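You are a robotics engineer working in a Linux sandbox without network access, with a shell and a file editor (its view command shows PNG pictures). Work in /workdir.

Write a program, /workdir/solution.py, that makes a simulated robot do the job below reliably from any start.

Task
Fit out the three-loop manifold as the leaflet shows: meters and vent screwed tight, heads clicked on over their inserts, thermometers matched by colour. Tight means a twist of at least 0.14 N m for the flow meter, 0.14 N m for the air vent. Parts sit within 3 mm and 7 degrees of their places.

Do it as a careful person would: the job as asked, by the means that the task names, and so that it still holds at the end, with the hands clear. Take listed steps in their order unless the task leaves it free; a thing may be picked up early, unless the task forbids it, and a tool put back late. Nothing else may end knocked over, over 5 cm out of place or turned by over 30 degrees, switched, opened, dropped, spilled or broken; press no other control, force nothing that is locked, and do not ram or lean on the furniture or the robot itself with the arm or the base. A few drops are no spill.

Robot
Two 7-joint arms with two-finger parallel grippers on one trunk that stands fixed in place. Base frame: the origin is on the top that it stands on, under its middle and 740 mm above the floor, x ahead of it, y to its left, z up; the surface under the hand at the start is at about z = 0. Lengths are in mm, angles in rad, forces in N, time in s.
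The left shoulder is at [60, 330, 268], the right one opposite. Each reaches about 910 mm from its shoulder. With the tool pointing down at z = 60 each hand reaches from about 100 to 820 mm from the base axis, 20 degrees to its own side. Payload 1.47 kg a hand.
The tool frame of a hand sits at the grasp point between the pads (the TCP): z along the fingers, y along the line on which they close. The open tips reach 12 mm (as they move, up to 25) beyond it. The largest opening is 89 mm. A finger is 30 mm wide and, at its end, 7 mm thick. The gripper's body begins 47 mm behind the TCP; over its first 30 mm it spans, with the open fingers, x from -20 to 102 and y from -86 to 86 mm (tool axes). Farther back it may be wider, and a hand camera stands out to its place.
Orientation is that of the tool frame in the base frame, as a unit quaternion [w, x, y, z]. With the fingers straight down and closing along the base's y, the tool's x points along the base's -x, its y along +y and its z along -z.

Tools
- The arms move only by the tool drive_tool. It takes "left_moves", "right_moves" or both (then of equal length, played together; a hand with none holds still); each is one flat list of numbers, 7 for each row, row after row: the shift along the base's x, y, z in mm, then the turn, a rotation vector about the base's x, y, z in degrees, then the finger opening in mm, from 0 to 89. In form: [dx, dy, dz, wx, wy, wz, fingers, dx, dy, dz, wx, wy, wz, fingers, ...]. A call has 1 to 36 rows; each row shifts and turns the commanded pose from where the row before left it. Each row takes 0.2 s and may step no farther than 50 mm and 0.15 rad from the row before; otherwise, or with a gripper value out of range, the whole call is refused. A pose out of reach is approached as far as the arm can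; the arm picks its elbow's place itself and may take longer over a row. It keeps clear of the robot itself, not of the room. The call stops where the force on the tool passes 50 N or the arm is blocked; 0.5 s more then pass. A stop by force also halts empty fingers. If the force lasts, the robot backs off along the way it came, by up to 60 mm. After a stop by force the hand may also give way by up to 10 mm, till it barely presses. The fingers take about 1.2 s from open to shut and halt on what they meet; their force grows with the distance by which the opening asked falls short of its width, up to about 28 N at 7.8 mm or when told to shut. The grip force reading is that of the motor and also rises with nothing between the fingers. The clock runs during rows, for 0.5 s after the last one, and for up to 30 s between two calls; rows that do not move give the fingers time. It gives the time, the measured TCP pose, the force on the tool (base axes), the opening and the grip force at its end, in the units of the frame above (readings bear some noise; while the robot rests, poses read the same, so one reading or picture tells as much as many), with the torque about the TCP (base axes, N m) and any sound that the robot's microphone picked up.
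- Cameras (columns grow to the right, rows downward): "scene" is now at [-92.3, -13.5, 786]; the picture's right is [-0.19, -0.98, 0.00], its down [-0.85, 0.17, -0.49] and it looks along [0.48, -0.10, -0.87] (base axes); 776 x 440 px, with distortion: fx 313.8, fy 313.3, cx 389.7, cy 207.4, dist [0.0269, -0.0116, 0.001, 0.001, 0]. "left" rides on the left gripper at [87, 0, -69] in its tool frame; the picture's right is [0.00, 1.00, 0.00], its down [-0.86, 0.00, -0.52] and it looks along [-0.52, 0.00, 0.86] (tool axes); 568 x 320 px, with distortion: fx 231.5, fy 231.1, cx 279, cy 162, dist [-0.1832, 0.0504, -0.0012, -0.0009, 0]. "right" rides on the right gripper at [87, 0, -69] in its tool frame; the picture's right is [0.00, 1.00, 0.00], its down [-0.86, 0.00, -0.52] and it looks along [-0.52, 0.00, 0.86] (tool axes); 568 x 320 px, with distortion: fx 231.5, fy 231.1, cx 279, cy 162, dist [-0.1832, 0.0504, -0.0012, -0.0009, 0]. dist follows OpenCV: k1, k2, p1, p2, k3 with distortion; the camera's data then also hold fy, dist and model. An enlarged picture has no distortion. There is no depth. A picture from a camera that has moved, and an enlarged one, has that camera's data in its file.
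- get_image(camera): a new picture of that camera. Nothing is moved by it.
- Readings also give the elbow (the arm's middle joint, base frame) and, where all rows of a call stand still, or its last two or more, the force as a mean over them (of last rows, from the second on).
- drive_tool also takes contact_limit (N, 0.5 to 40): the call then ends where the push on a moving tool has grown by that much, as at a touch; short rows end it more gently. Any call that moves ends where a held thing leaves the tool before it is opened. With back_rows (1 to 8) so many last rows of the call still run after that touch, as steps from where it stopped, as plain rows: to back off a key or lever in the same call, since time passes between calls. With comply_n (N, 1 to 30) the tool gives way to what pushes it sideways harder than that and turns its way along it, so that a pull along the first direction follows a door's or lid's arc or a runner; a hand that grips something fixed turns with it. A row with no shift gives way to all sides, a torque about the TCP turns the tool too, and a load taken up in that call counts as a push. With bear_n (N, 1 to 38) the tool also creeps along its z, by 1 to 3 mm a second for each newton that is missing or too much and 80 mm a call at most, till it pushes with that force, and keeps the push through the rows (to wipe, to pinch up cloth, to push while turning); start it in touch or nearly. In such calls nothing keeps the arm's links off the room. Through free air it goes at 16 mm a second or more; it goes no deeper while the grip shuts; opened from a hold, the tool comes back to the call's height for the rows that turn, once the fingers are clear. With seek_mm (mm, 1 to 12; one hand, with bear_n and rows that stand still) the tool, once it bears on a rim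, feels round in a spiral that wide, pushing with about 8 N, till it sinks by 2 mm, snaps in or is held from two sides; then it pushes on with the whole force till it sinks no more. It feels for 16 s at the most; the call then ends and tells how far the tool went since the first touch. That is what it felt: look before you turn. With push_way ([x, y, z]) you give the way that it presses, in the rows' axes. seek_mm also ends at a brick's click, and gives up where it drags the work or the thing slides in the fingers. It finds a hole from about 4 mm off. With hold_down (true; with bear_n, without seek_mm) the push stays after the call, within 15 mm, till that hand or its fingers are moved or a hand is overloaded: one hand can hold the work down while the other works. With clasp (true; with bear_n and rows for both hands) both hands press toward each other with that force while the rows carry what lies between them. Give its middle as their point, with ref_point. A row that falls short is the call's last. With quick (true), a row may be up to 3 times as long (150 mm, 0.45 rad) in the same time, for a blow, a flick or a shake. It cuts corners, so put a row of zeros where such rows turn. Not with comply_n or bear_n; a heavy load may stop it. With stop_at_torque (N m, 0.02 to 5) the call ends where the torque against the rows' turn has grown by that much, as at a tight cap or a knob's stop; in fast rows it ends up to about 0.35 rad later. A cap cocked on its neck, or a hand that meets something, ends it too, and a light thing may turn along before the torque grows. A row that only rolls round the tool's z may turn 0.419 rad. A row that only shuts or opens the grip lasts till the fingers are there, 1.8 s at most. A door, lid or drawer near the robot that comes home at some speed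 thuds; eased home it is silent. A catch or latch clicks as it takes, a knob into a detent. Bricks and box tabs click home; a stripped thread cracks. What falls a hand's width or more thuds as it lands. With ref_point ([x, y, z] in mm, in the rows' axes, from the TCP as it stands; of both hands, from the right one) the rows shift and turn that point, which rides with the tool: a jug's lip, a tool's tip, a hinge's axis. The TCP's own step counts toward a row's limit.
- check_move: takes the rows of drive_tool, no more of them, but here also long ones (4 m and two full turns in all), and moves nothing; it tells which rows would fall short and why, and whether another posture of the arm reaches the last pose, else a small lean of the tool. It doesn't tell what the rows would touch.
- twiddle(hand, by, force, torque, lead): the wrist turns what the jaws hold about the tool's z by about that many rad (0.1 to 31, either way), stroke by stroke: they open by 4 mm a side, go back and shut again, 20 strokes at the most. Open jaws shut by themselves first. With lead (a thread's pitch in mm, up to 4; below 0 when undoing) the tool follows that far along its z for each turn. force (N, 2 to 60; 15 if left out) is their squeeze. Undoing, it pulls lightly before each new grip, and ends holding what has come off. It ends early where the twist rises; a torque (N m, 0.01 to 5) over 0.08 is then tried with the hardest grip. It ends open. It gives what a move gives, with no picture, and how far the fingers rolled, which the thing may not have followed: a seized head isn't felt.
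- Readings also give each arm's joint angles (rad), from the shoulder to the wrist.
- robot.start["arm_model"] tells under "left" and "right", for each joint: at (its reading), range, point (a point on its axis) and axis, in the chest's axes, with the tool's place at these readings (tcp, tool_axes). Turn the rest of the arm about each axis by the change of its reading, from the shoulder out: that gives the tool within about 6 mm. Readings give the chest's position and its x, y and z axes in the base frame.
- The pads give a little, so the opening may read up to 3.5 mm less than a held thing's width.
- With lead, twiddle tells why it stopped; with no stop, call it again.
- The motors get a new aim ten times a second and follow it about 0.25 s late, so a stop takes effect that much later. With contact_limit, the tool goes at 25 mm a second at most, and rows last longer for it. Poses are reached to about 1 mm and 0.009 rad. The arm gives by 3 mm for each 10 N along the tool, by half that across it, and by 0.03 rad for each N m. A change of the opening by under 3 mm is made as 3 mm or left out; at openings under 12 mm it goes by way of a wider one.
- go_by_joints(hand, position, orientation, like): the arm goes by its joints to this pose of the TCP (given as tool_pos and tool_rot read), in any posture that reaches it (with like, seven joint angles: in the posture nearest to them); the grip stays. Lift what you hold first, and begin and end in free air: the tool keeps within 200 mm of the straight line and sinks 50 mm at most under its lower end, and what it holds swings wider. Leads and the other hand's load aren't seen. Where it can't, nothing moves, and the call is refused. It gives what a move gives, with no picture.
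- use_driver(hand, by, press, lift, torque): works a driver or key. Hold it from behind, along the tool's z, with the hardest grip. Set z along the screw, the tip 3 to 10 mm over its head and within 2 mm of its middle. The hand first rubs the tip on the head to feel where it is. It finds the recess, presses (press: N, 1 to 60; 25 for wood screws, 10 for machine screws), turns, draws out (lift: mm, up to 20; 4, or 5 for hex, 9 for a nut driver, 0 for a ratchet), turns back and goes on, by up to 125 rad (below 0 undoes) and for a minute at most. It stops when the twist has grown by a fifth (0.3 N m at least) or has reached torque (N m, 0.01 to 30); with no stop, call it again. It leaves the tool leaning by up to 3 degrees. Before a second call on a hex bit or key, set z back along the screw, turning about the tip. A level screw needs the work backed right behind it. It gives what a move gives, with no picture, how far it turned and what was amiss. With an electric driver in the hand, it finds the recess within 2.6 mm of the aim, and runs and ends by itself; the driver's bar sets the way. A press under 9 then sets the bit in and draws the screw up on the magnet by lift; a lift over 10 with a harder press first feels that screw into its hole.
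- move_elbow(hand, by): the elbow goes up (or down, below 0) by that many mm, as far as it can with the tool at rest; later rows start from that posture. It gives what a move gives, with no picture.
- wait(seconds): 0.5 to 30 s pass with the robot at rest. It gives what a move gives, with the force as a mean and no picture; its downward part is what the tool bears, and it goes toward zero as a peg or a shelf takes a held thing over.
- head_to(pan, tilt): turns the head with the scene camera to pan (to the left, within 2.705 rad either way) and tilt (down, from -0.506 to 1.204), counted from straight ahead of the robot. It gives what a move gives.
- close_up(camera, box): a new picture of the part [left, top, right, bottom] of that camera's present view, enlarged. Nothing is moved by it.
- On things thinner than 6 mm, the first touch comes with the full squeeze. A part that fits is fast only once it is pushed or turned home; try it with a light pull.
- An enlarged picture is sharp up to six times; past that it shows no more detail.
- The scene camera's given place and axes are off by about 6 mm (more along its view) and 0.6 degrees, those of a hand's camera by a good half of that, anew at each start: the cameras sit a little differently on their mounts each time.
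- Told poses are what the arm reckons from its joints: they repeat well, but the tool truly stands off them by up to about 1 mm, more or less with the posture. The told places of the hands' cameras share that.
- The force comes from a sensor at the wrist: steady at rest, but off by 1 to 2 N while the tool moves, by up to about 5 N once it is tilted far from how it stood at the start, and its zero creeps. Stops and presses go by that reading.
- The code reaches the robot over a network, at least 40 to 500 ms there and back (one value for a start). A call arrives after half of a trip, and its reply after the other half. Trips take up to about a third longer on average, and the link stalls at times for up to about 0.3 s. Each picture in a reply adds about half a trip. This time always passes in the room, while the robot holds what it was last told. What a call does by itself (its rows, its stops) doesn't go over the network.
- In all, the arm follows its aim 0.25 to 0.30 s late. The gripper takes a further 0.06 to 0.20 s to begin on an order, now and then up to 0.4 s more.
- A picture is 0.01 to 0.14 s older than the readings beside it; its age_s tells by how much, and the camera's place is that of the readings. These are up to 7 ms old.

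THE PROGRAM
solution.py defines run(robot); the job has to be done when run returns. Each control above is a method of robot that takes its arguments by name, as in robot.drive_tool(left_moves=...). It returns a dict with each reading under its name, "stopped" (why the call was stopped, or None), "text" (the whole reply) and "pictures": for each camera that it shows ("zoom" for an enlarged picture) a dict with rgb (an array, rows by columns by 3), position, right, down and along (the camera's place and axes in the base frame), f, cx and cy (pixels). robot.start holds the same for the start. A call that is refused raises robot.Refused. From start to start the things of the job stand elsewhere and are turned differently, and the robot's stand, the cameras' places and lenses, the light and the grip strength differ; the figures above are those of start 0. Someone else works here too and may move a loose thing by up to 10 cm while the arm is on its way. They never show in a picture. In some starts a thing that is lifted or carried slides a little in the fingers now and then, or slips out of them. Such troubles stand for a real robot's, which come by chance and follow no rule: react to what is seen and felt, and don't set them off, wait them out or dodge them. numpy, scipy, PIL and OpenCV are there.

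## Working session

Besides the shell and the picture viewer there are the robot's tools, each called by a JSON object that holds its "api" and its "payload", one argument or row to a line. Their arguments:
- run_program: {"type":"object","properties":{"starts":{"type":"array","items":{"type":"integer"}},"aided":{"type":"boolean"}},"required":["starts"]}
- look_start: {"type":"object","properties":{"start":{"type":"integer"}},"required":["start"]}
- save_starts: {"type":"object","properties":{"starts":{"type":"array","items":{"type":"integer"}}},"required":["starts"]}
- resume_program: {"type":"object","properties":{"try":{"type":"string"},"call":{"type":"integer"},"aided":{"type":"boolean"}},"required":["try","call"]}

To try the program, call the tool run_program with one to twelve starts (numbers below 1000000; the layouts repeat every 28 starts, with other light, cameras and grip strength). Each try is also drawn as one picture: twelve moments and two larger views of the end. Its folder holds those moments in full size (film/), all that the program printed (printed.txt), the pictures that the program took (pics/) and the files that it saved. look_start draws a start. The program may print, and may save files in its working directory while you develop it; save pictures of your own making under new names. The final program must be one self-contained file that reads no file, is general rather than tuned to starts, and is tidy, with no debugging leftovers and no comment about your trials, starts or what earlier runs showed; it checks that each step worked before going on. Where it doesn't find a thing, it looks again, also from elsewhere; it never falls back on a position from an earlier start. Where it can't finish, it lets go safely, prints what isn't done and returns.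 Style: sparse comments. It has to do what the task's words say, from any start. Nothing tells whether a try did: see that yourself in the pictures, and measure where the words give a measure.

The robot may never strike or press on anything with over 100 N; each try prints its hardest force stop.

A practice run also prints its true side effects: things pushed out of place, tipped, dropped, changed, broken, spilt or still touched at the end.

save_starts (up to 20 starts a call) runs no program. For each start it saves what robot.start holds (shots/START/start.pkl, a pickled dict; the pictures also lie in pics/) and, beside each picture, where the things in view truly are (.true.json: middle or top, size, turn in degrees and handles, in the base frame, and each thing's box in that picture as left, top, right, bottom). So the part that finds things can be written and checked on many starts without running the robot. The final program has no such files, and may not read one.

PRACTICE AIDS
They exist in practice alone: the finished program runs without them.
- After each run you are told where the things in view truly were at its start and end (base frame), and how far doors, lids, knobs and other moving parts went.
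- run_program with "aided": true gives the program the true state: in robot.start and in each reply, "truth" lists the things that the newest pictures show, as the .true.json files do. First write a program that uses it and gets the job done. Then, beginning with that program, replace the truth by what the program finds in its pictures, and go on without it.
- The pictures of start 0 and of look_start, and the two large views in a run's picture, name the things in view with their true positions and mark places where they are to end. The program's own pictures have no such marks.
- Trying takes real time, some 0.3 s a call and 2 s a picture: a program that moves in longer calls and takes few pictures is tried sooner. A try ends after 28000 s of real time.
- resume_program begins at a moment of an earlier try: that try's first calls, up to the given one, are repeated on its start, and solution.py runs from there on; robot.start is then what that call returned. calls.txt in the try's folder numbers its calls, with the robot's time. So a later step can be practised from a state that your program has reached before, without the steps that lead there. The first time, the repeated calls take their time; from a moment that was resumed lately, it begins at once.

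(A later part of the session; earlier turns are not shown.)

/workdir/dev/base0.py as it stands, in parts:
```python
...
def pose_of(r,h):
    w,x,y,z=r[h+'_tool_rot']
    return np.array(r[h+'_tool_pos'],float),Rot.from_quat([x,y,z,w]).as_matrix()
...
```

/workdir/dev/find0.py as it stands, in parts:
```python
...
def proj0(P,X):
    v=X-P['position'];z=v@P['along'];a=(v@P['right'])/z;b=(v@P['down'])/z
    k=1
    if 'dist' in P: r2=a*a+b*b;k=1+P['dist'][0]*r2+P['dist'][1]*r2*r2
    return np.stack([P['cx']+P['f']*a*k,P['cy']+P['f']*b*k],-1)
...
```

View /tmp/m.png

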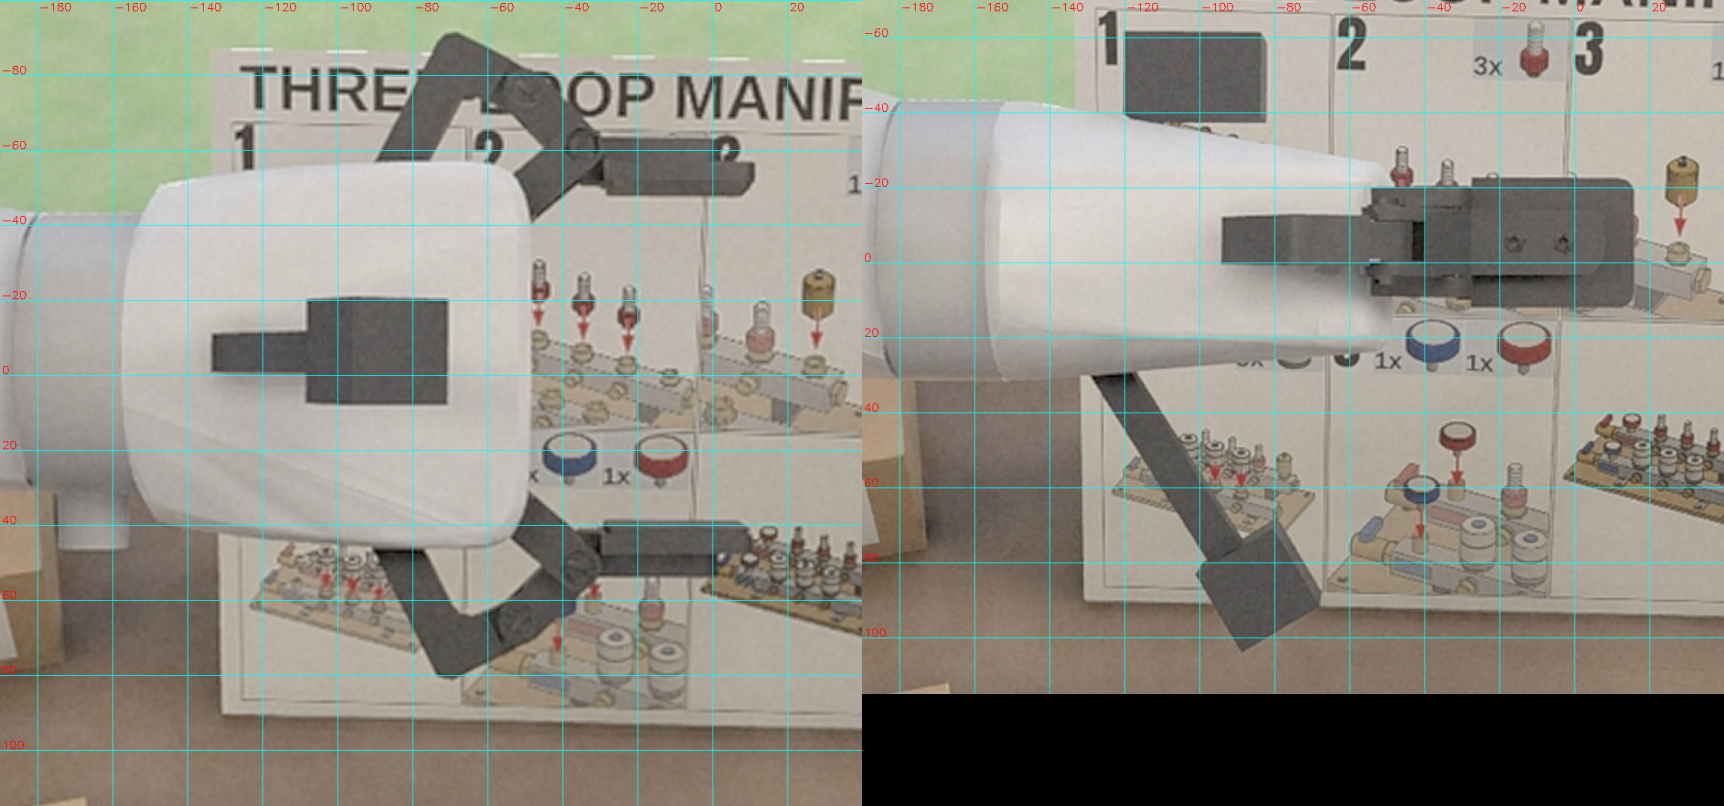

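```bash
cd /workdir; cat > src/1_base.py <<'E'
"""Fits out the three-loop manifold: meters, vent, inserts, heads, thermometers.

Lengths are in mm, angles in rad. Parts are found and measured by fitting their
shapes to camera pictures; a part that lies is stood up first, then taken from
above and set into its port.
"""
import re
from dataclasses import dataclass, field

import cv2
import numpy as np
from scipy.spatial.transform import Rotation

HANDS = ("left", "right")
X, Y, Z = np.eye(3)
DOWN = np.diag([-1.0, 1.0, -1.0])
rad = np.radians
norm = np.linalg.norm


class Trouble(Exception):
    """A step did not work; the caller looks again and tries anew."""


# ---------------------------------------------------------------- geometry

def vec(*values):
    return np.array(values, float)


def unit(v):
    return v / np.maximum(norm(v, axis=-1, keepdims=True), 1e-9)


def turn(rotvec):
    return Rotation.from_rotvec(rotvec).as_matrix()


def rotvec(R):
    return Rotation.from_matrix(R).as_rotvec()


def spin(axis, angle):
    """Rotations about y (axis 1) or z (axis 2) for an array of angles."""
    angle = np.asarray(angle, float)
    c, s = np.cos(angle), np.sin(angle)
    one, nil = np.ones_like(c), np.zeros_like(c)
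    if axis == 2:
        cells = [c, -s, nil, s, c, nil, nil, nil, one]
    else:
        cells = [c, nil, s, nil, one, nil, -s, nil, c]
    return np.stack(cells, -1).reshape(angle.shape + (3, 3))


def between(a, b):
    """The least rotation that takes unit vector a to unit vector b."""
    normal = np.cross(a, b)
    if norm(normal) < 1e-9:
        return np.eye(3) if a @ b > 0 else turn(np.pi * unit(np.cross(a, vec(0.6, 0.8, 0.01))))
    return turn(unit(normal) * np.arctan2(norm(normal), a @ b))


def angle_of(a, b):
    return np.arccos(np.clip(a @ b, -1, 1))


def heading(azimuth, tilt):
    return vec(np.sin(tilt) * np.cos(azimuth), np.sin(tilt) * np.sin(azimuth), np.cos(tilt))


def grid(*axes):
    return np.stack(np.meshgrid(*axes, indexing="ij"), -1).reshape(-1, len(axes)).astype(float)


def sigmoid(x):
    return 0.5 + 0.5 * np.tanh(0.5 * x)


class Shape:
    """A box, or a cylinder about its own z, with a signed distance."""

    def __init__(self, centre, R, half, is_round=False):
        self.centre, self.R = np.asarray(centre, float), R
        self.half, self.is_round = np.asarray(half, float), is_round
        self.extent = np.abs(R) @ self.half

    def moved(self, p, R):
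        return Shape(p + R @ self.centre, R @ self.R, self.half, self.is_round)

    def distance(self, points):
        q = np.abs((points - self.centre) @ self.R)
        if self.is_round:
            d = np.stack([np.hypot(q[:, 0], q[:, 1]), q[:, 2]], 1) - self.half[1:]
        else:
            d = q - self.half
        return norm(np.maximum(d, 0), axis=1) + np.minimum(d.max(1), 0)


def box(xs, ys, zs):
    bounds = np.sort(np.array([xs, ys, zs], float))
    return Shape(bounds.mean(1), np.eye(3), np.diff(bounds)[:, 0] / 2)


def rod(a, b, radius):
    a, b = np.asarray(a, float), np.asarray(b, float)
    return Shape((a + b) / 2, between(Z, unit(b - a)), (radius, radius, norm(b - a) / 2), True)


def distance(shapes, points, limit):
    """Signed distance of points (..., 3) to the nearest shape, capped at limit."""
    flat = points.reshape(-1, 3)
    result = np.full(len(flat), float(limit))
    if len(flat):
        low, high = flat.min(0), flat.max(0)
        x, y, z = np.ascontiguousarray(flat.T)
        for shape in shapes:
            a, b = shape.centre - shape.extent - limit, shape.centre + shape.extent + limit
            if (a > high).any() or (b < low).any():
                continue
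            near = np.flatnonzero((z < b[2]) & (y > a[1]) & (y < b[1]) & (x > a[0]) & (x < b[0]))
            if len(near):
                result[near] = np.minimum(result[near], shape.distance(flat[near]))
    return result.reshape(points.shape[:-1])


def hidden(shapes, points, eye, margin=0.0, start=2.0, reach=160.0, count=28):
    """Which points have one of the shapes between them and the eye."""
    steps = np.geomspace(start + 6, reach, count) - 6
    rays = points[:, None] + unit(eye - points)[:, None] * steps[:, None]
    return (distance(shapes, rays, max(margin, 0) + 1) < margin).any(1)


# ---------------------------------------------------------------- the kit

BRASS, RED, BLUE, PALE, DARK, WOOD, TABLE = range(7)


class Lathe:
    """A turned part: tiers (from, to, radius, lower and upper chamfer, colour) along z."""

    def __init__(self, tiers, face=None, seams=()):
        self.tiers, self.face, self.seams = tiers, face, seams
        self.length = tiers[-1][1]
        self.radius = max(tier[2] for tier in tiers)
        self.shapes = [rod(Z * z0, Z * z1, r) for z0, z1, r, *_ in tiers]
        line, colours = [(0, 0)], []
        for k, (z0, z1, r, low, high, colour) in enumerate(tiers):
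            ledge = tiers[k - 1][5] if k and tiers[k - 1][2] > r else colour
            corners = [(r - low, z0), (r, z0 + low), (r, z1 - high), (r - high, z1)]
            for corner, paint in zip(corners, (ledge, colour, colour, colour)):
                if corner != line[-1]:
                    line.append(corner)
                    colours.append(paint)
        for r, paint in ([(face[0], colour), (0, face[1])] if face else [(0, colour)]):
            line.append((r, self.length))
            colours.append(paint)
        self.line, self.colours = np.array(line, float), colours
        self.slopes = unit(np.diff(self.line, axis=0))

    def contains(self, points, margin):
        radius = np.interp(points[..., 2], self.line[:, 1] + 1e-6 * np.arange(len(self.line)), self.line[:, 0])
        return np.hypot(points[..., 0], points[..., 1]) < radius - margin

    def surface(self, step):
        """Points on the outside of the part."""
        rings = []
        for z0, z1, r, *_ in self.tiers:
            angles = np.linspace(0, 2 * np.pi, max(6, int(2 * np.pi * r / step)), endpoint=False)
            a, z = grid(angles, np.linspace(z0, z1, int((z1 - z0) / step) + 2)).T
            rings.append(np.stack([r * np.cos(a), r * np.sin(a), z], 1))
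        return np.vstack(rings)

    def outline(self, eye, step):
        """Edges seen from the eye: points, tangents, ways to their own side, colours."""
        rho, phi = np.hypot(eye[0], eye[1]), np.arctan2(eye[1], eye[0])
        found = []

        def add(r, z, angle, tangent, inward, colour):
            out = np.stack([np.cos(angle), np.sin(angle), 0 * angle], 1)
            frame = np.stack([out, np.cross(Z, out), 0 * out + Z], 1)
            points = out * np.reshape(r, (-1, 1)) + Z * np.reshape(z, (-1, 1))
            found.append((points, tangent @ frame, inward @ frame, np.full(len(out), colour)))

        for k, (dr, dz) in enumerate(self.slopes):
            (r0, z0), (r1, z1) = self.line[k:k + 2]
            lift = dz * r0 + dr * (eye[2] - z0)
            if z1 - z0 > 2.5 and abs(lift) < dz * rho:
                t = np.linspace(0.1, 0.9, int((z1 - z0) / step) + 1)
                for side in (1, -1):
                    angle = phi + side * np.arccos(lift / (dz * rho)) + 0 * t
                    add(r0 + t * (r1 - r0), z0 + t * (z1 - z0), angle, vec(dr, 0, dz), -X, self.colours[k])
            if k == 0:
                continue
            pr, pz = self.slopes[k - 1]
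            angle = np.linspace(0, 2 * np.pi, int(2 * np.pi * r0 / step) + 6, endpoint=False)
            before, after = (b * (rho * np.cos(angle - phi) - r0) > a * (eye[2] - z0)
                             for a, b in ((pr, pz), (dr, dz)))
            convex = pr * dz - pz * dr > 1e-6
            border = before & after & (self.colours[k - 1] != self.colours[k] or z0 in self.seams)
            add(r0, z0, angle[border | (convex & before & ~after)], Y, -vec(pr, 0, pz), self.colours[k - 1])
            add(r0, z0, angle[convex & after & ~before], Y, vec(dr, 0, dz), self.colours[k])
        edges = [np.concatenate(column) for column in zip(*found)]
        rays = edges[0][:, None] + unit(eye - edges[0])[:, None] * np.geomspace(1, 70, 24)[:, None]
        seen = ~self.contains(rays, 0.3).any(1)
        return [column[seen] for column in edges]


class Wires:
    """Fixed edges: circles that face up and straight lines."""

    def __init__(self, circles=(), lines=(), shapes=()):
        self.circles, self.lines, self.shapes = circles, lines, shapes

    def outline(self, eye, step):
        found = []
        for centre, r, side, colour in self.circles:
            angle = np.linspace(0, 2 * np.pi, int(2 * np.pi * r / step) + 6, endpoint=False)
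            out = np.stack([np.cos(angle), np.sin(angle), 0 * angle], 1)
            found.append((centre + r * out, np.cross(Z, out), side * out, np.full(len(out), colour)))
        for a, b, inward, colour in self.lines:
            t = np.linspace(0.04, 0.96, int(norm(b - a) / step / 3) + 3)[:, None]
            found.append((a + t * (b - a), unit(b - a) + 0 * t, inward + 0 * t, np.full(len(t), colour)))
        edges = [np.concatenate(column) for column in zip(*found)]
        seen = ~hidden(self.shapes, edges[0], eye, -0.5)
        return [column[seen] for column in edges]
E
cat > src/2_kit.py <<'E'


METER = Lathe([(0, 10, 6.7, 1, 0, BRASS), (10, 27, 14, 1.5, 1.5, RED), (27, 62, 7, 0, 1.5, PALE)])
VENT = Lathe([(0, 10, 5.5, 1, 0, BRASS), (10, 52, 16, 1.5, 1.5, BRASS), (52, 60, 4.5, 0, 1, DARK)])
INSERT = Lathe([(0, 12, 7, 1.2, 0, BRASS), (12, 26, 11.6, 1.5, 1.5, BRASS), (26, 30, 1.6, 0, 0.3, PALE)])
HEAD = Lathe([(0, 2, 20, 1, 0, PALE), (2, 9, 20, 0, 0, PALE), (9, 53, 20, 0, 1.5, PALE), (53, 54, 8, 0, 0, BLUE)],
             seams=(2, 9))
RED_DIAL, BLUE_DIAL = (Lathe([(0, 20, 3.7, 1, 0, PALE), (20, 35, 20, 1.5, 1.5, colour)], face=(16.3, PALE))
                       for colour in (RED, BLUE))
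E
cat > src/3_view.py <<'E'


# ---------------------------------------------------------------- pictures

class View:
    """An undistorted picture with its camera and a map for each colour of the kit."""

    def __init__(self, picture, camera, gain, mount, blinds=()):
        self.camera, self.blinds = camera, list(blinds)
        axes = np.stack([picture["right"], picture["down"], picture["along"]], 1)
        self.told = np.array(picture["position"], float), turn(rotvec(axes))
        self.f, self.centre = picture["f"], vec(picture["cx"], picture["cy"])
        self.raw = picture["rgb"]
        self.size = vec(self.raw.shape[1], self.raw.shape[0])
        self.remount(mount)
        self.balance(gain)

    def mounted(self, mount):
        p, R = self.told
        return p + R @ mount[:3], R @ turn(mount[3:])

    def remount(self, mount):
        self.eye, self.R = self.mounted(mount)

    def balance(self, gain):
        self.image = (self.raw + np.float32(4)) * np.asarray(gain, np.float32)
        soft = cv2.GaussianBlur(self.image, (0, 0), 0.8)
        r, g, b = np.log(soft).transpose(2, 0, 1)
        u, v = r - g, b - g
        lit = sigmoid((soft.max(2) - 42) / 5)
        blue = sigmoid((v - u - 0.68) / 0.07)
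        red = sigmoid((u - 0.62) / 0.07) * sigmoid((v + 0.5) / 0.08)
        brass = sigmoid((-v - 0.58) / 0.04) * (1 - red)
        neutral = sigmoid((v - u + 0.2) / 0.035) * (1 - blue)
        warm = (1 - neutral) * (1 - blue) * (1 - red) * (1 - brass) * sigmoid((u - 0.03) / 0.03)
        wood = sigmoid((-v - 0.33) / 0.025)
        self.maps = np.stack([brass, red, blue, neutral * lit, neutral * sigmoid((75 - soft[..., 1]) / 8),
                              warm * wood, warm * (1 - wood)]).astype(np.float32)

    def project(self, points, pose=None):
        eye, R = pose or (self.eye, self.R)
        local = (points - eye) @ R
        return self.centre + self.f * local[..., :2] / np.maximum(local[..., 2:], 1)

    def scale(self, point):
        """Pixels per mm at a point."""
        return self.f / max((point - self.eye) @ self.R[:, 2], 1)

    def shows(self, uv, border=0.0):
        return ((uv >= border) & (uv <= self.size - 1 - border)).all(-1)

    def on_level(self, uv, z):
        """Where the rays through these pixels meet the height z."""
        slope = (np.asarray(uv, float) - self.centre) / self.f
        rays = slope @ self.R[:, :2].T + self.R[:, 2]
        return self.eye + rays * ((z - self.eye[2]) / np.minimum(rays[..., 2:], -1e-3))

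    def share(self, colour, points):
        """How much each point's pixel looks like the colour; 0 outside the picture."""
        uv = self.project(points)
        u, v = np.moveaxis(np.clip(uv.round(), 0, self.size - 1).astype(int), -1, 0)
        return self.maps[colour][v, u] * self.shows(uv)


def sample(image, uv):
    uv = uv.astype(np.float32)
    return cv2.remap(image, uv[..., 0], uv[..., 1], cv2.INTER_LINEAR, borderMode=cv2.BORDER_REPLICATE)


def edge_candidates(view, uv, normals, colours, span):
    """Colour steps within span pixels along each normal: their places and strengths."""
    pitch = max(0.6, span / 14)
    offsets = pitch * np.arange(-int(span / pitch) - 2, int(span / pitch) + 3)
    line = uv[:, None] + normals[:, None] * offsets[:, None]
    across = normals[:, None, ::-1] * vec(1, -1) * max(1.0, pitch)
    soft = cv2.GaussianBlur(view.image, (0, 0), max(0.7, 0.6 * pitch))
    profile = sum(sample(soft, line + k * across) for k in (-1, 0, 1)) / 3
    level = profile[:, 1:-1].mean(2) + 25
    step = norm(profile[:, 2:] - profile[:, :-2], axis=2) / level
    left, mid, right = step[:, :-2], step[:, 1:-1], step[:, 2:]
    peak = (mid >= left) & (mid > right)
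    places = offsets[2:-2] + pitch * np.where(peak, (right - left) / (4 * mid - 2 * left - 2 * right + 1e-9), 0)
    match = np.zeros(mid.shape)
    reach = normals[:, None] * max(2.0, 1.3 * pitch)
    for colour in np.unique(colours):
        own = colours == colour
        inner = sample(view.maps[colour], line[own, 2:-2] - reach[own])
        outer = sample(view.maps[colour], line[own, 2:-2] + reach[own])
        match[own] = inner * (1 - 0.55 * outer)
    strength = peak * mid ** 2 / (mid ** 2 + 0.09 ** 2) * (0.2 + 0.8 * match)
    return places, strength * view.shows(line[:, 2:-2], 1)


@dataclass
class Fit:
    x: np.ndarray
    support: float
    count: int
    spread: np.ndarray
    shifts: np.ndarray


def fit_edges(body, views, pose_of, x, sigma, spans, camera_of=None, blinds=(), step=1.5, slack=0.4):
    """Moves the parameters x until the body's edges lie on colour steps in all views.

    pose_of(x) places the body, camera_of(x, view) the cameras. The start of x is also
    its prior, with deviations sigma. Each view may be off sideways by about slack.
    """
    camera_of = camera_of or (lambda _, view: None)
    size = len(x)
    prior = np.concatenate([x, np.zeros(2 * len(views))])
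    sigma = np.concatenate([sigma, np.full(2 * len(views), slack)])
    state = prior.copy()
    result = Fit(x, 0.0, 0, sigma[:size], state[size:])
    for span in spans:
        p, R = pose_of(state[:size])
        nudged = [state[:size] + 1e-3 * sigma[k] * np.eye(size)[k] for k in range(size)]
        poses = [pose_of(other) for other in nudged]
        tracks = []
        for k, view in enumerate(views):
            camera = camera_of(state[:size], view)
            local, tangents, inward, colours = body.outline((view.eye - p) @ R, step)
            points = p + local @ R.T
            uv = view.project(points, camera)
            keep = view.shows(uv, 3)
            keep[keep] = ~hidden(view.blinds, points[keep], view.eye, 1.0, 0.5, norm(view.eye - p), 60)
            keep[keep] = ~hidden(blinds, points[keep], view.eye, -0.5)
            if keep.sum() < 6:
                continue
            local, points, uv = local[keep], points[keep], uv[keep]
            normals = unit(view.project(points + 0.1 * tangents[keep] @ R.T, camera) - uv)[:, ::-1] * vec(1, -1)
            own_side = view.project(points + 0.1 * inward[keep] @ R.T, camera) - uv
            normals *= np.where((normals * own_side).sum(1) > 0, -1, 1)[:, None]
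            scale = view.scale(points.mean(0))
            J = np.zeros((len(uv), len(state)))
            for j, (pj, Rj) in enumerate(poses):
                moved = view.project(pj + local @ Rj.T, camera_of(nudged[j], view)) - uv
                J[:, j] = (moved * normals).sum(1) / (scale * 1e-3 * sigma[j])
            J[:, size + 2 * k:size + 2 * k + 2] = normals
            uv = uv + scale * state[size + 2 * k:size + 2 * k + 2]
            places, strength = edge_candidates(view, uv, normals, colours[keep], max(span * scale, 2.5))
            tracks.append((J, places / scale, strength, max(0.25, 0.7 / scale)))
        if not tracks:
            break
        delta = np.zeros(len(state))
        for width in np.geomspace(span / 2, span / 6, 6):
            H = np.diag(sigma ** -2.0)
            g = (prior - state) / sigma ** 2
            support = []
            for J, places, strength, grain in tracks:
                miss = places - (J @ delta)[:, None]
                weight = strength * np.exp(-0.5 * (miss / max(width, grain)) ** 2)
                share = weight / (weight.sum(1, keepdims=True) + 0.15)
                trust = 0.25 / (grain ** 2 + 0.1 * width ** 2)
                H += trust * (J.T * share.sum(1)) @ J
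                g += trust * J.T @ (share * places).sum(1)
                support.append((strength * np.exp(-0.5 * (miss / (1.6 * grain)) ** 2)).max(1))
            delta = np.linalg.solve(H, g)
        state += delta
        support = np.concatenate(support)
        spread = np.sqrt(np.diag(np.linalg.inv(H)))
        result = Fit(state[:size].copy(), support.mean(), len(support), spread[:size], state[size:].copy())
    return result
E
cat > dev/util.py <<'E'
import glob,pickle,sys,time,os
def load_src(upto='9'):
    return ''.join(open(f).read() for f in sorted(glob.glob('/workdir/src/*.py')) if os.path.basename(f)[0]<=upto)
def draw(view,items,zoom=1):
    import cv2,numpy as np
    im=np.clip(view.image*1.2,0,255).astype('u1')[:,:,::-1].copy()
    if zoom!=1: im=cv2.resize(im,None,fx=zoom,fy=zoom,interpolation=cv2.INTER_CUBIC)
    for body,p,R,*col in items:
        pts=body.outline((view.eye-p)@R,0.8*max(1,2/view.scale(p)/zoom))[0]
        for u,v in (view.project(p+pts@R.T)+.5)*zoom-.5:
            if abs(u)<5000 and abs(v)<5000: cv2.circle(im,(int(round(u)),int(round(v))),0,col[0] if col else (0,255,0),-1)
    return im
def tile(ims,cols,out='/tmp/m.png'):
    import cv2,numpy as np
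    h=max(i.shape[0] for i in ims);w=max(i.shape[1] for i in ims)
    M=np.zeros(((len(ims)+cols-1)//cols*h,cols*w,3),'u1')
    for k,i in enumerate(ims): M[k//cols*h:k//cols*h+i.shape[0],k%cols*w:k%cols*w+i.shape[1]]=i
    cv2.imwrite(out,M)
E
cat > dev/fitman.py <<'E'
from util import *
exec(load_src('3'))
np.set_printoptions(precision=2,suppress=True,linewidth=200)
L=[P for f in ('005','006') for P in pickle.load(open(f'/workdir/runs/{f}_start1/log.pkl','rb')) if P['tag'] in('man','side') and 'dist' not in P]
ports=dict(A=(46,-127,95.5,9.8,6.9),M3=(46,-64.5,95.5,11.7,8.5),M2=(46,0,95.5,11.7,8.5),M1=(46,64.5,95.5,11.7,8.5),TR=(46,136,101,8.6,5.3),V3=(-46,-64.5,79,12.3,8.3),V2=(-46,0,79,12.3,8.3),V1=(-46,64.5,79,12.3,8.3),TB=(-46,136,80.5,8.6,5.3))
def ring(c,ro,ri): return [(np.array(c,float),ro,-1,BRASS),(np.array(c,float),ri,1,BRASS)]
views=[View(P,P['cam'],(1,1,1),np.zeros(6)) for P in L]
x=np.r_[296,107,0,0,np.zeros(12)]
off={'right':4,'left':10}
pose=lambda x:(vec(x[0],x[1],x[3]),spin(2,x[2]))
cam=lambda x,v:v.mounted(x[off[v.camera]:off[v.camera]+6])
sg=np.r_[10,10,.02,1,[3,3,3,.006,.006,.006]*2]
for it in range(3):
    body=Wires([c for p in ports.values() for c in ring(p[:3],*p[3:])])
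    f=fit_edges(body,views,pose,x,sg,(6,4,2.5,1.5,1) if it==0 else (2,1),cam); x=f.x
    print(x[:4],np.degrees(x[2]),x[4:7],np.degrees(x[7:10]),x[10:13],np.degrees(x[13:16]),f.support); print(f.shifts)
    p0,R0=pose(x)
    vs=[]
    for k,v in enumerate(views):
        w=View(L[k],v.camera,(1,1,1),x[off[v.camera]:off[v.camera]+6]); w.centre=w.centre+f.shifts[2*k:2*k+2]*w.scale(vec(300,100,85)); vs.append(w)
    for n,p in ports.items():
        res=[]
        for c in ring((0,0,0),*p[3:]):
            g=fit_edges(Wires([c]),vs,lambda y:(p0+R0@y[:3],R0@np.diag([y[3],y[3],1])),np.r_[p[:3],1.],vec(2,2,2,.05),(1.5,1,.7),slack=.05)
            res.append(g.x*[1,1,1,c[1]])
        print(n,res[0],res[1],round(g.support,2)); ports[n]=tuple((res[0][:3]+res[1][:3])/2)+(res[0][3],res[1][3])
tile([draw(v,[(body,p0,R0)]) for v in vs[1::2]],3)
pickle.dump(x,open('/tmp/x1.pkl','wb'))
E
cd dev; time python3 fitman.py | tail -14
```

```text
V1 [-45.85  64.56  78.58  12.49] [-45.89  64.46  78.26   8.38] 0.31
TB [-45.89 135.81  81.97   8.76] [-45.99 136.    81.58   5.34] 0.38
[293.98 109.27  -0.    -3.58] -0.05702299293616174 [ 2.37 -0.84 -1.13] [ 0.33 -0.19  0.53] [2.87 3.85 6.35] [ 1.04 -0.31  0.01] 0.3003787748287596
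[ 0.28  0.05  0.6   0.06  0.74  0.15 -0.52 -0.48 -0.01 -0.5  -0.21 -0.23  0.03  0.38  0.18  0.02  0.09  0.01  0.24  0.3   0.1   0.23  0.48  0.05  0.54  0.15 -0.35  0.44 -0.28  0.2  -0.45  0.38 -0.51
  0.51 -0.56 -0.25 -0.76 -0.5  -0.78 -0.05 -0.14 -0.5   0.39 -0.23  0.31  0.53]
A [  46.24 -127.59   94.18   10.65] [  46.24 -127.39   95.55    7.46] 0.34
M3 [ 46.13 -64.71  94.01  12.24] [ 46.16 -64.67  95.3    8.97] 0.37
M2 [46.03 -0.09 93.82 12.25] [46.07 -0.01 95.1   8.98] 0.37
M1 [45.96 64.66 93.65 12.24] [46.   64.61 94.89  9.01] 0.36
TR [ 45.73 136.24  99.8    8.83] [ 45.85 136.28 100.99   5.47] 0.34
V3 [-45.72 -64.57  78.69  12.48] [-45.78 -64.73  78.38   8.36] 0.32
V2 [-45.76  -0.1   78.43  12.56] [-45.84  -0.12  78.33   8.39] 0.32
V1 [-45.82  64.58  78.43  12.5 ] [-45.89  64.48  77.94   8.4 ] 0.32
TB [-45.89 135.83  82.13   8.74] [-45.97 136.01  81.51   5.35] 0.38
real	0m12.481s
user	0m12.488s
sys	0m0.635s
```

View /tmp/m.png

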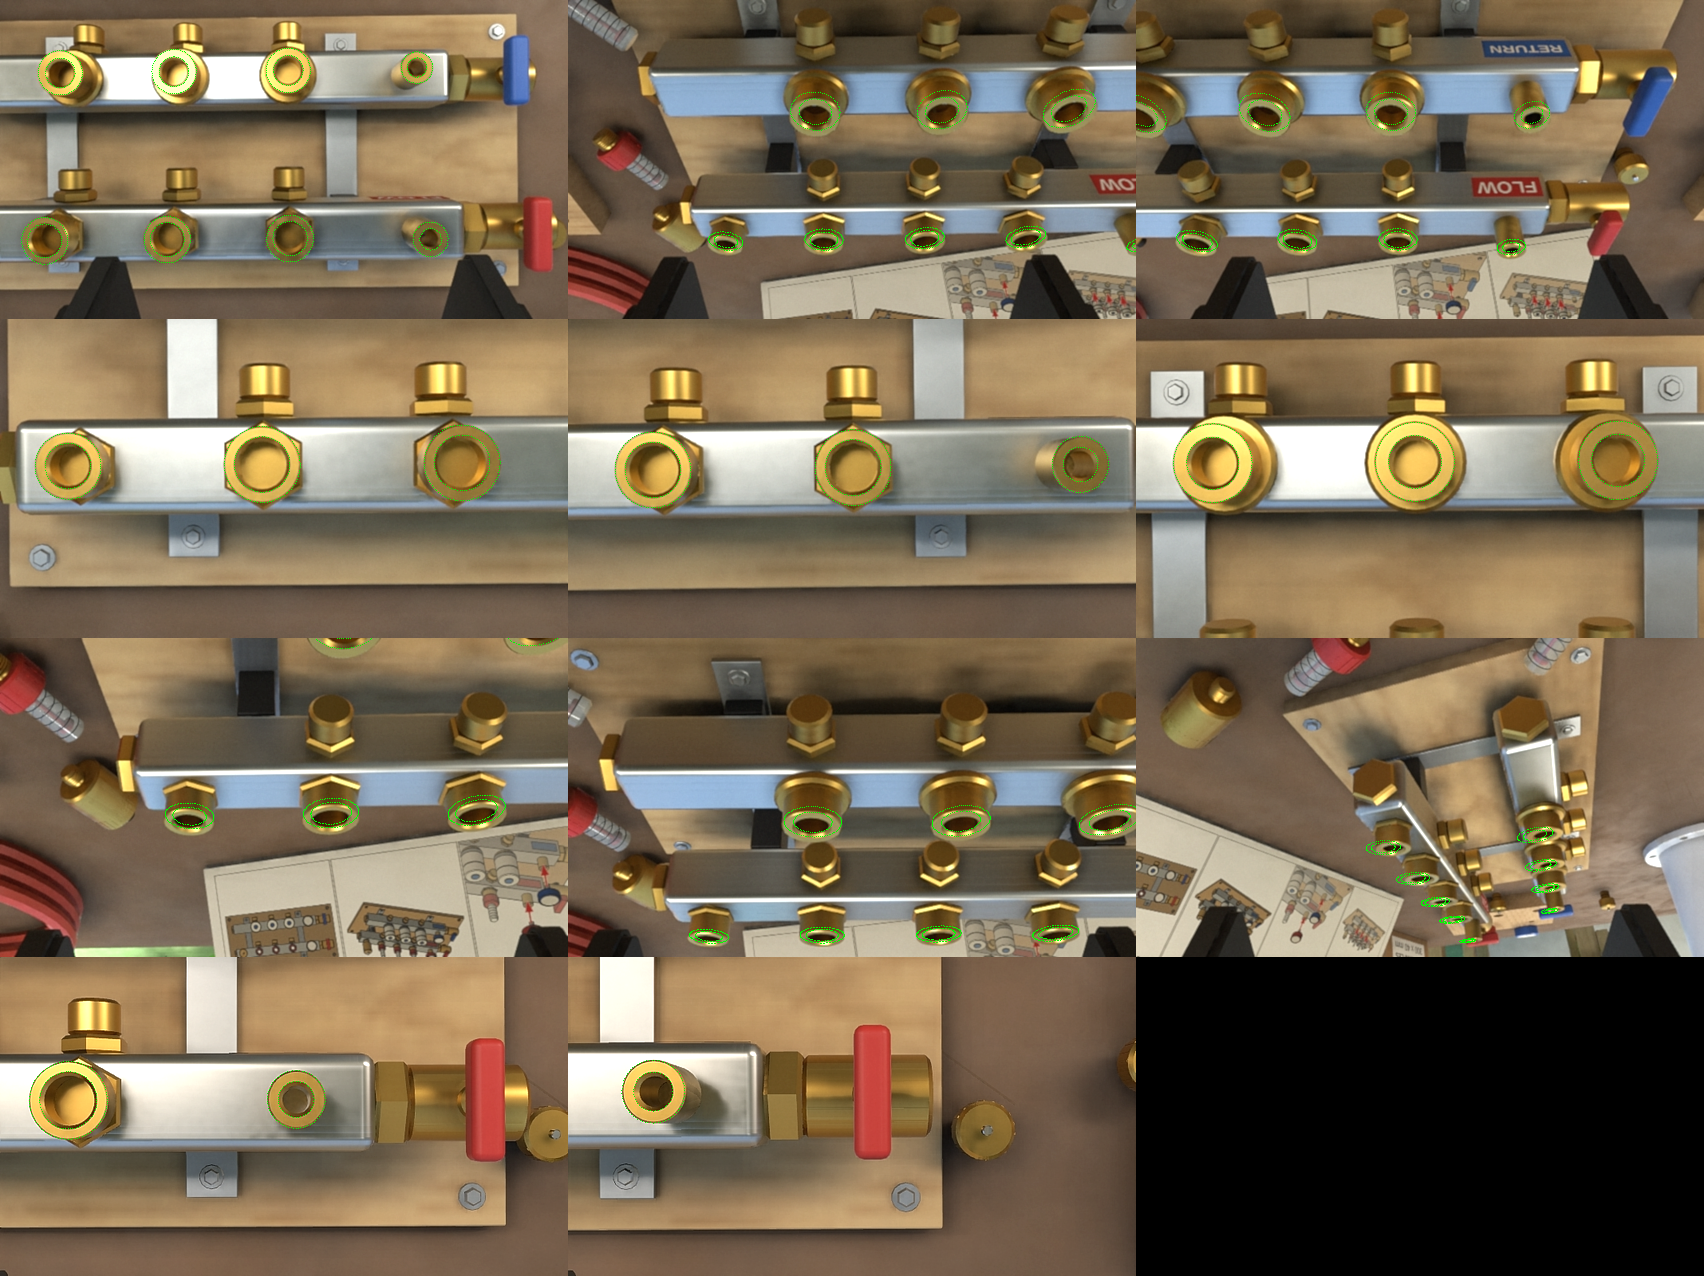

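```bash
cd /workdir; ls -la . src dev runs; wc -l src/* dev/*
```

```text
.:
total 52
drwxr-xr-x  8 agent agent 4096 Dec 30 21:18 .
drwxr-xr-x 22 root  root  4096 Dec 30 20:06 ..
drwxr-xr-x  2 agent agent 4096 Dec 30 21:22 dev
-rw-r--r--  1 agent agent  623 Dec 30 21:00 mont.py
drwxr-xr-x  2 agent agent 4096 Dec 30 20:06 pics
drwxr-xr-x 11 agent agent 4096 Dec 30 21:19 runs
drwxr-xr-x 30 agent agent 4096 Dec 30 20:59 shots
-rw-r--r--  1 agent agent 7584 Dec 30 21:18 solution.py
drwxr-xr-x  2 agent agent 4096 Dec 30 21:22 src
drwxr-xr-x  3 agent agent 4096 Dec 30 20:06 start0
-rw-r--r--  1 agent agent  522 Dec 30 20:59 tab.py

dev:
total 36
drwxr-xr-x 2 agent agent 4096 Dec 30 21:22 .
drwxr-xr-x 8 agent agent 4096 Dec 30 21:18 ..
-rw-r--r-- 1 agent agent 2535 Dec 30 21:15 base0.py
-rw-r--r-- 1 agent agent  703 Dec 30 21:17 col0.py
-rw-r--r-- 1 agent agent 1729 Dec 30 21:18 find0.py
-rw-r--r-- 1 agent agent 1827 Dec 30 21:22 fitman.py
-rw-r--r-- 1 agent agent 3046 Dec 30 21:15 kin0.py
-rw-r--r-- 1 agent agent 2247 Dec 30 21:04 tri.py
-rw-r--r-- 1 agent agent  987 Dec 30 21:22 util.py

runs:
total 44
drwxr-xr-x 11 agent agent 4096 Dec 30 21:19 .
drwxr-xr-x  8 agent agent 4096 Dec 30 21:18 ..
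drwxr-xr-x  3 agent agent 4096 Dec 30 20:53 002_start1
drwxr-xr-x  4 agent agent 4096 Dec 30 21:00 004_start0
drwxr-xr-x  4 agent agent 4096 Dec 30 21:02 005_start1
drwxr-xr-x  4 agent agent 4096 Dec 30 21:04 006_start1
drwxr-xr-x  4 agent agent 4096 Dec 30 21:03 006_start3
drwxr-xr-x  4 agent agent 4096 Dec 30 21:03 006_start8
drwxr-xr-x  4 agent agent 4096 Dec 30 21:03 006_start9
drwxr-xr-x  4 agent agent 4096 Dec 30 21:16 007_start0
drwxr-xr-x  4 agent agent 4096 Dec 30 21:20 008_start24

src:
total 32
drwxr-xr-x 2 agent agent 4096 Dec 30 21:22 .
drwxr-xr-x 8 agent agent 4096 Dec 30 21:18 ..
-rw-r--r-- 1 agent agent 9177 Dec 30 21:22 1_base.py
-rw-r--r-- 1 agent agent  607 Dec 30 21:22 2_kit.py
-rw-r--r-- 1 agent agent 7841 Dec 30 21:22 3_view.py
  225 src/1_base.py
    9 src/2_kit.py
  163 src/3_view.py
   45 dev/base0.py
   11 dev/col0.py
   28 dev/find0.py
   28 dev/fitman.py
   50 dev/kin0.py
   34 dev/tri.py
   18 dev/util.py
  611 total
```

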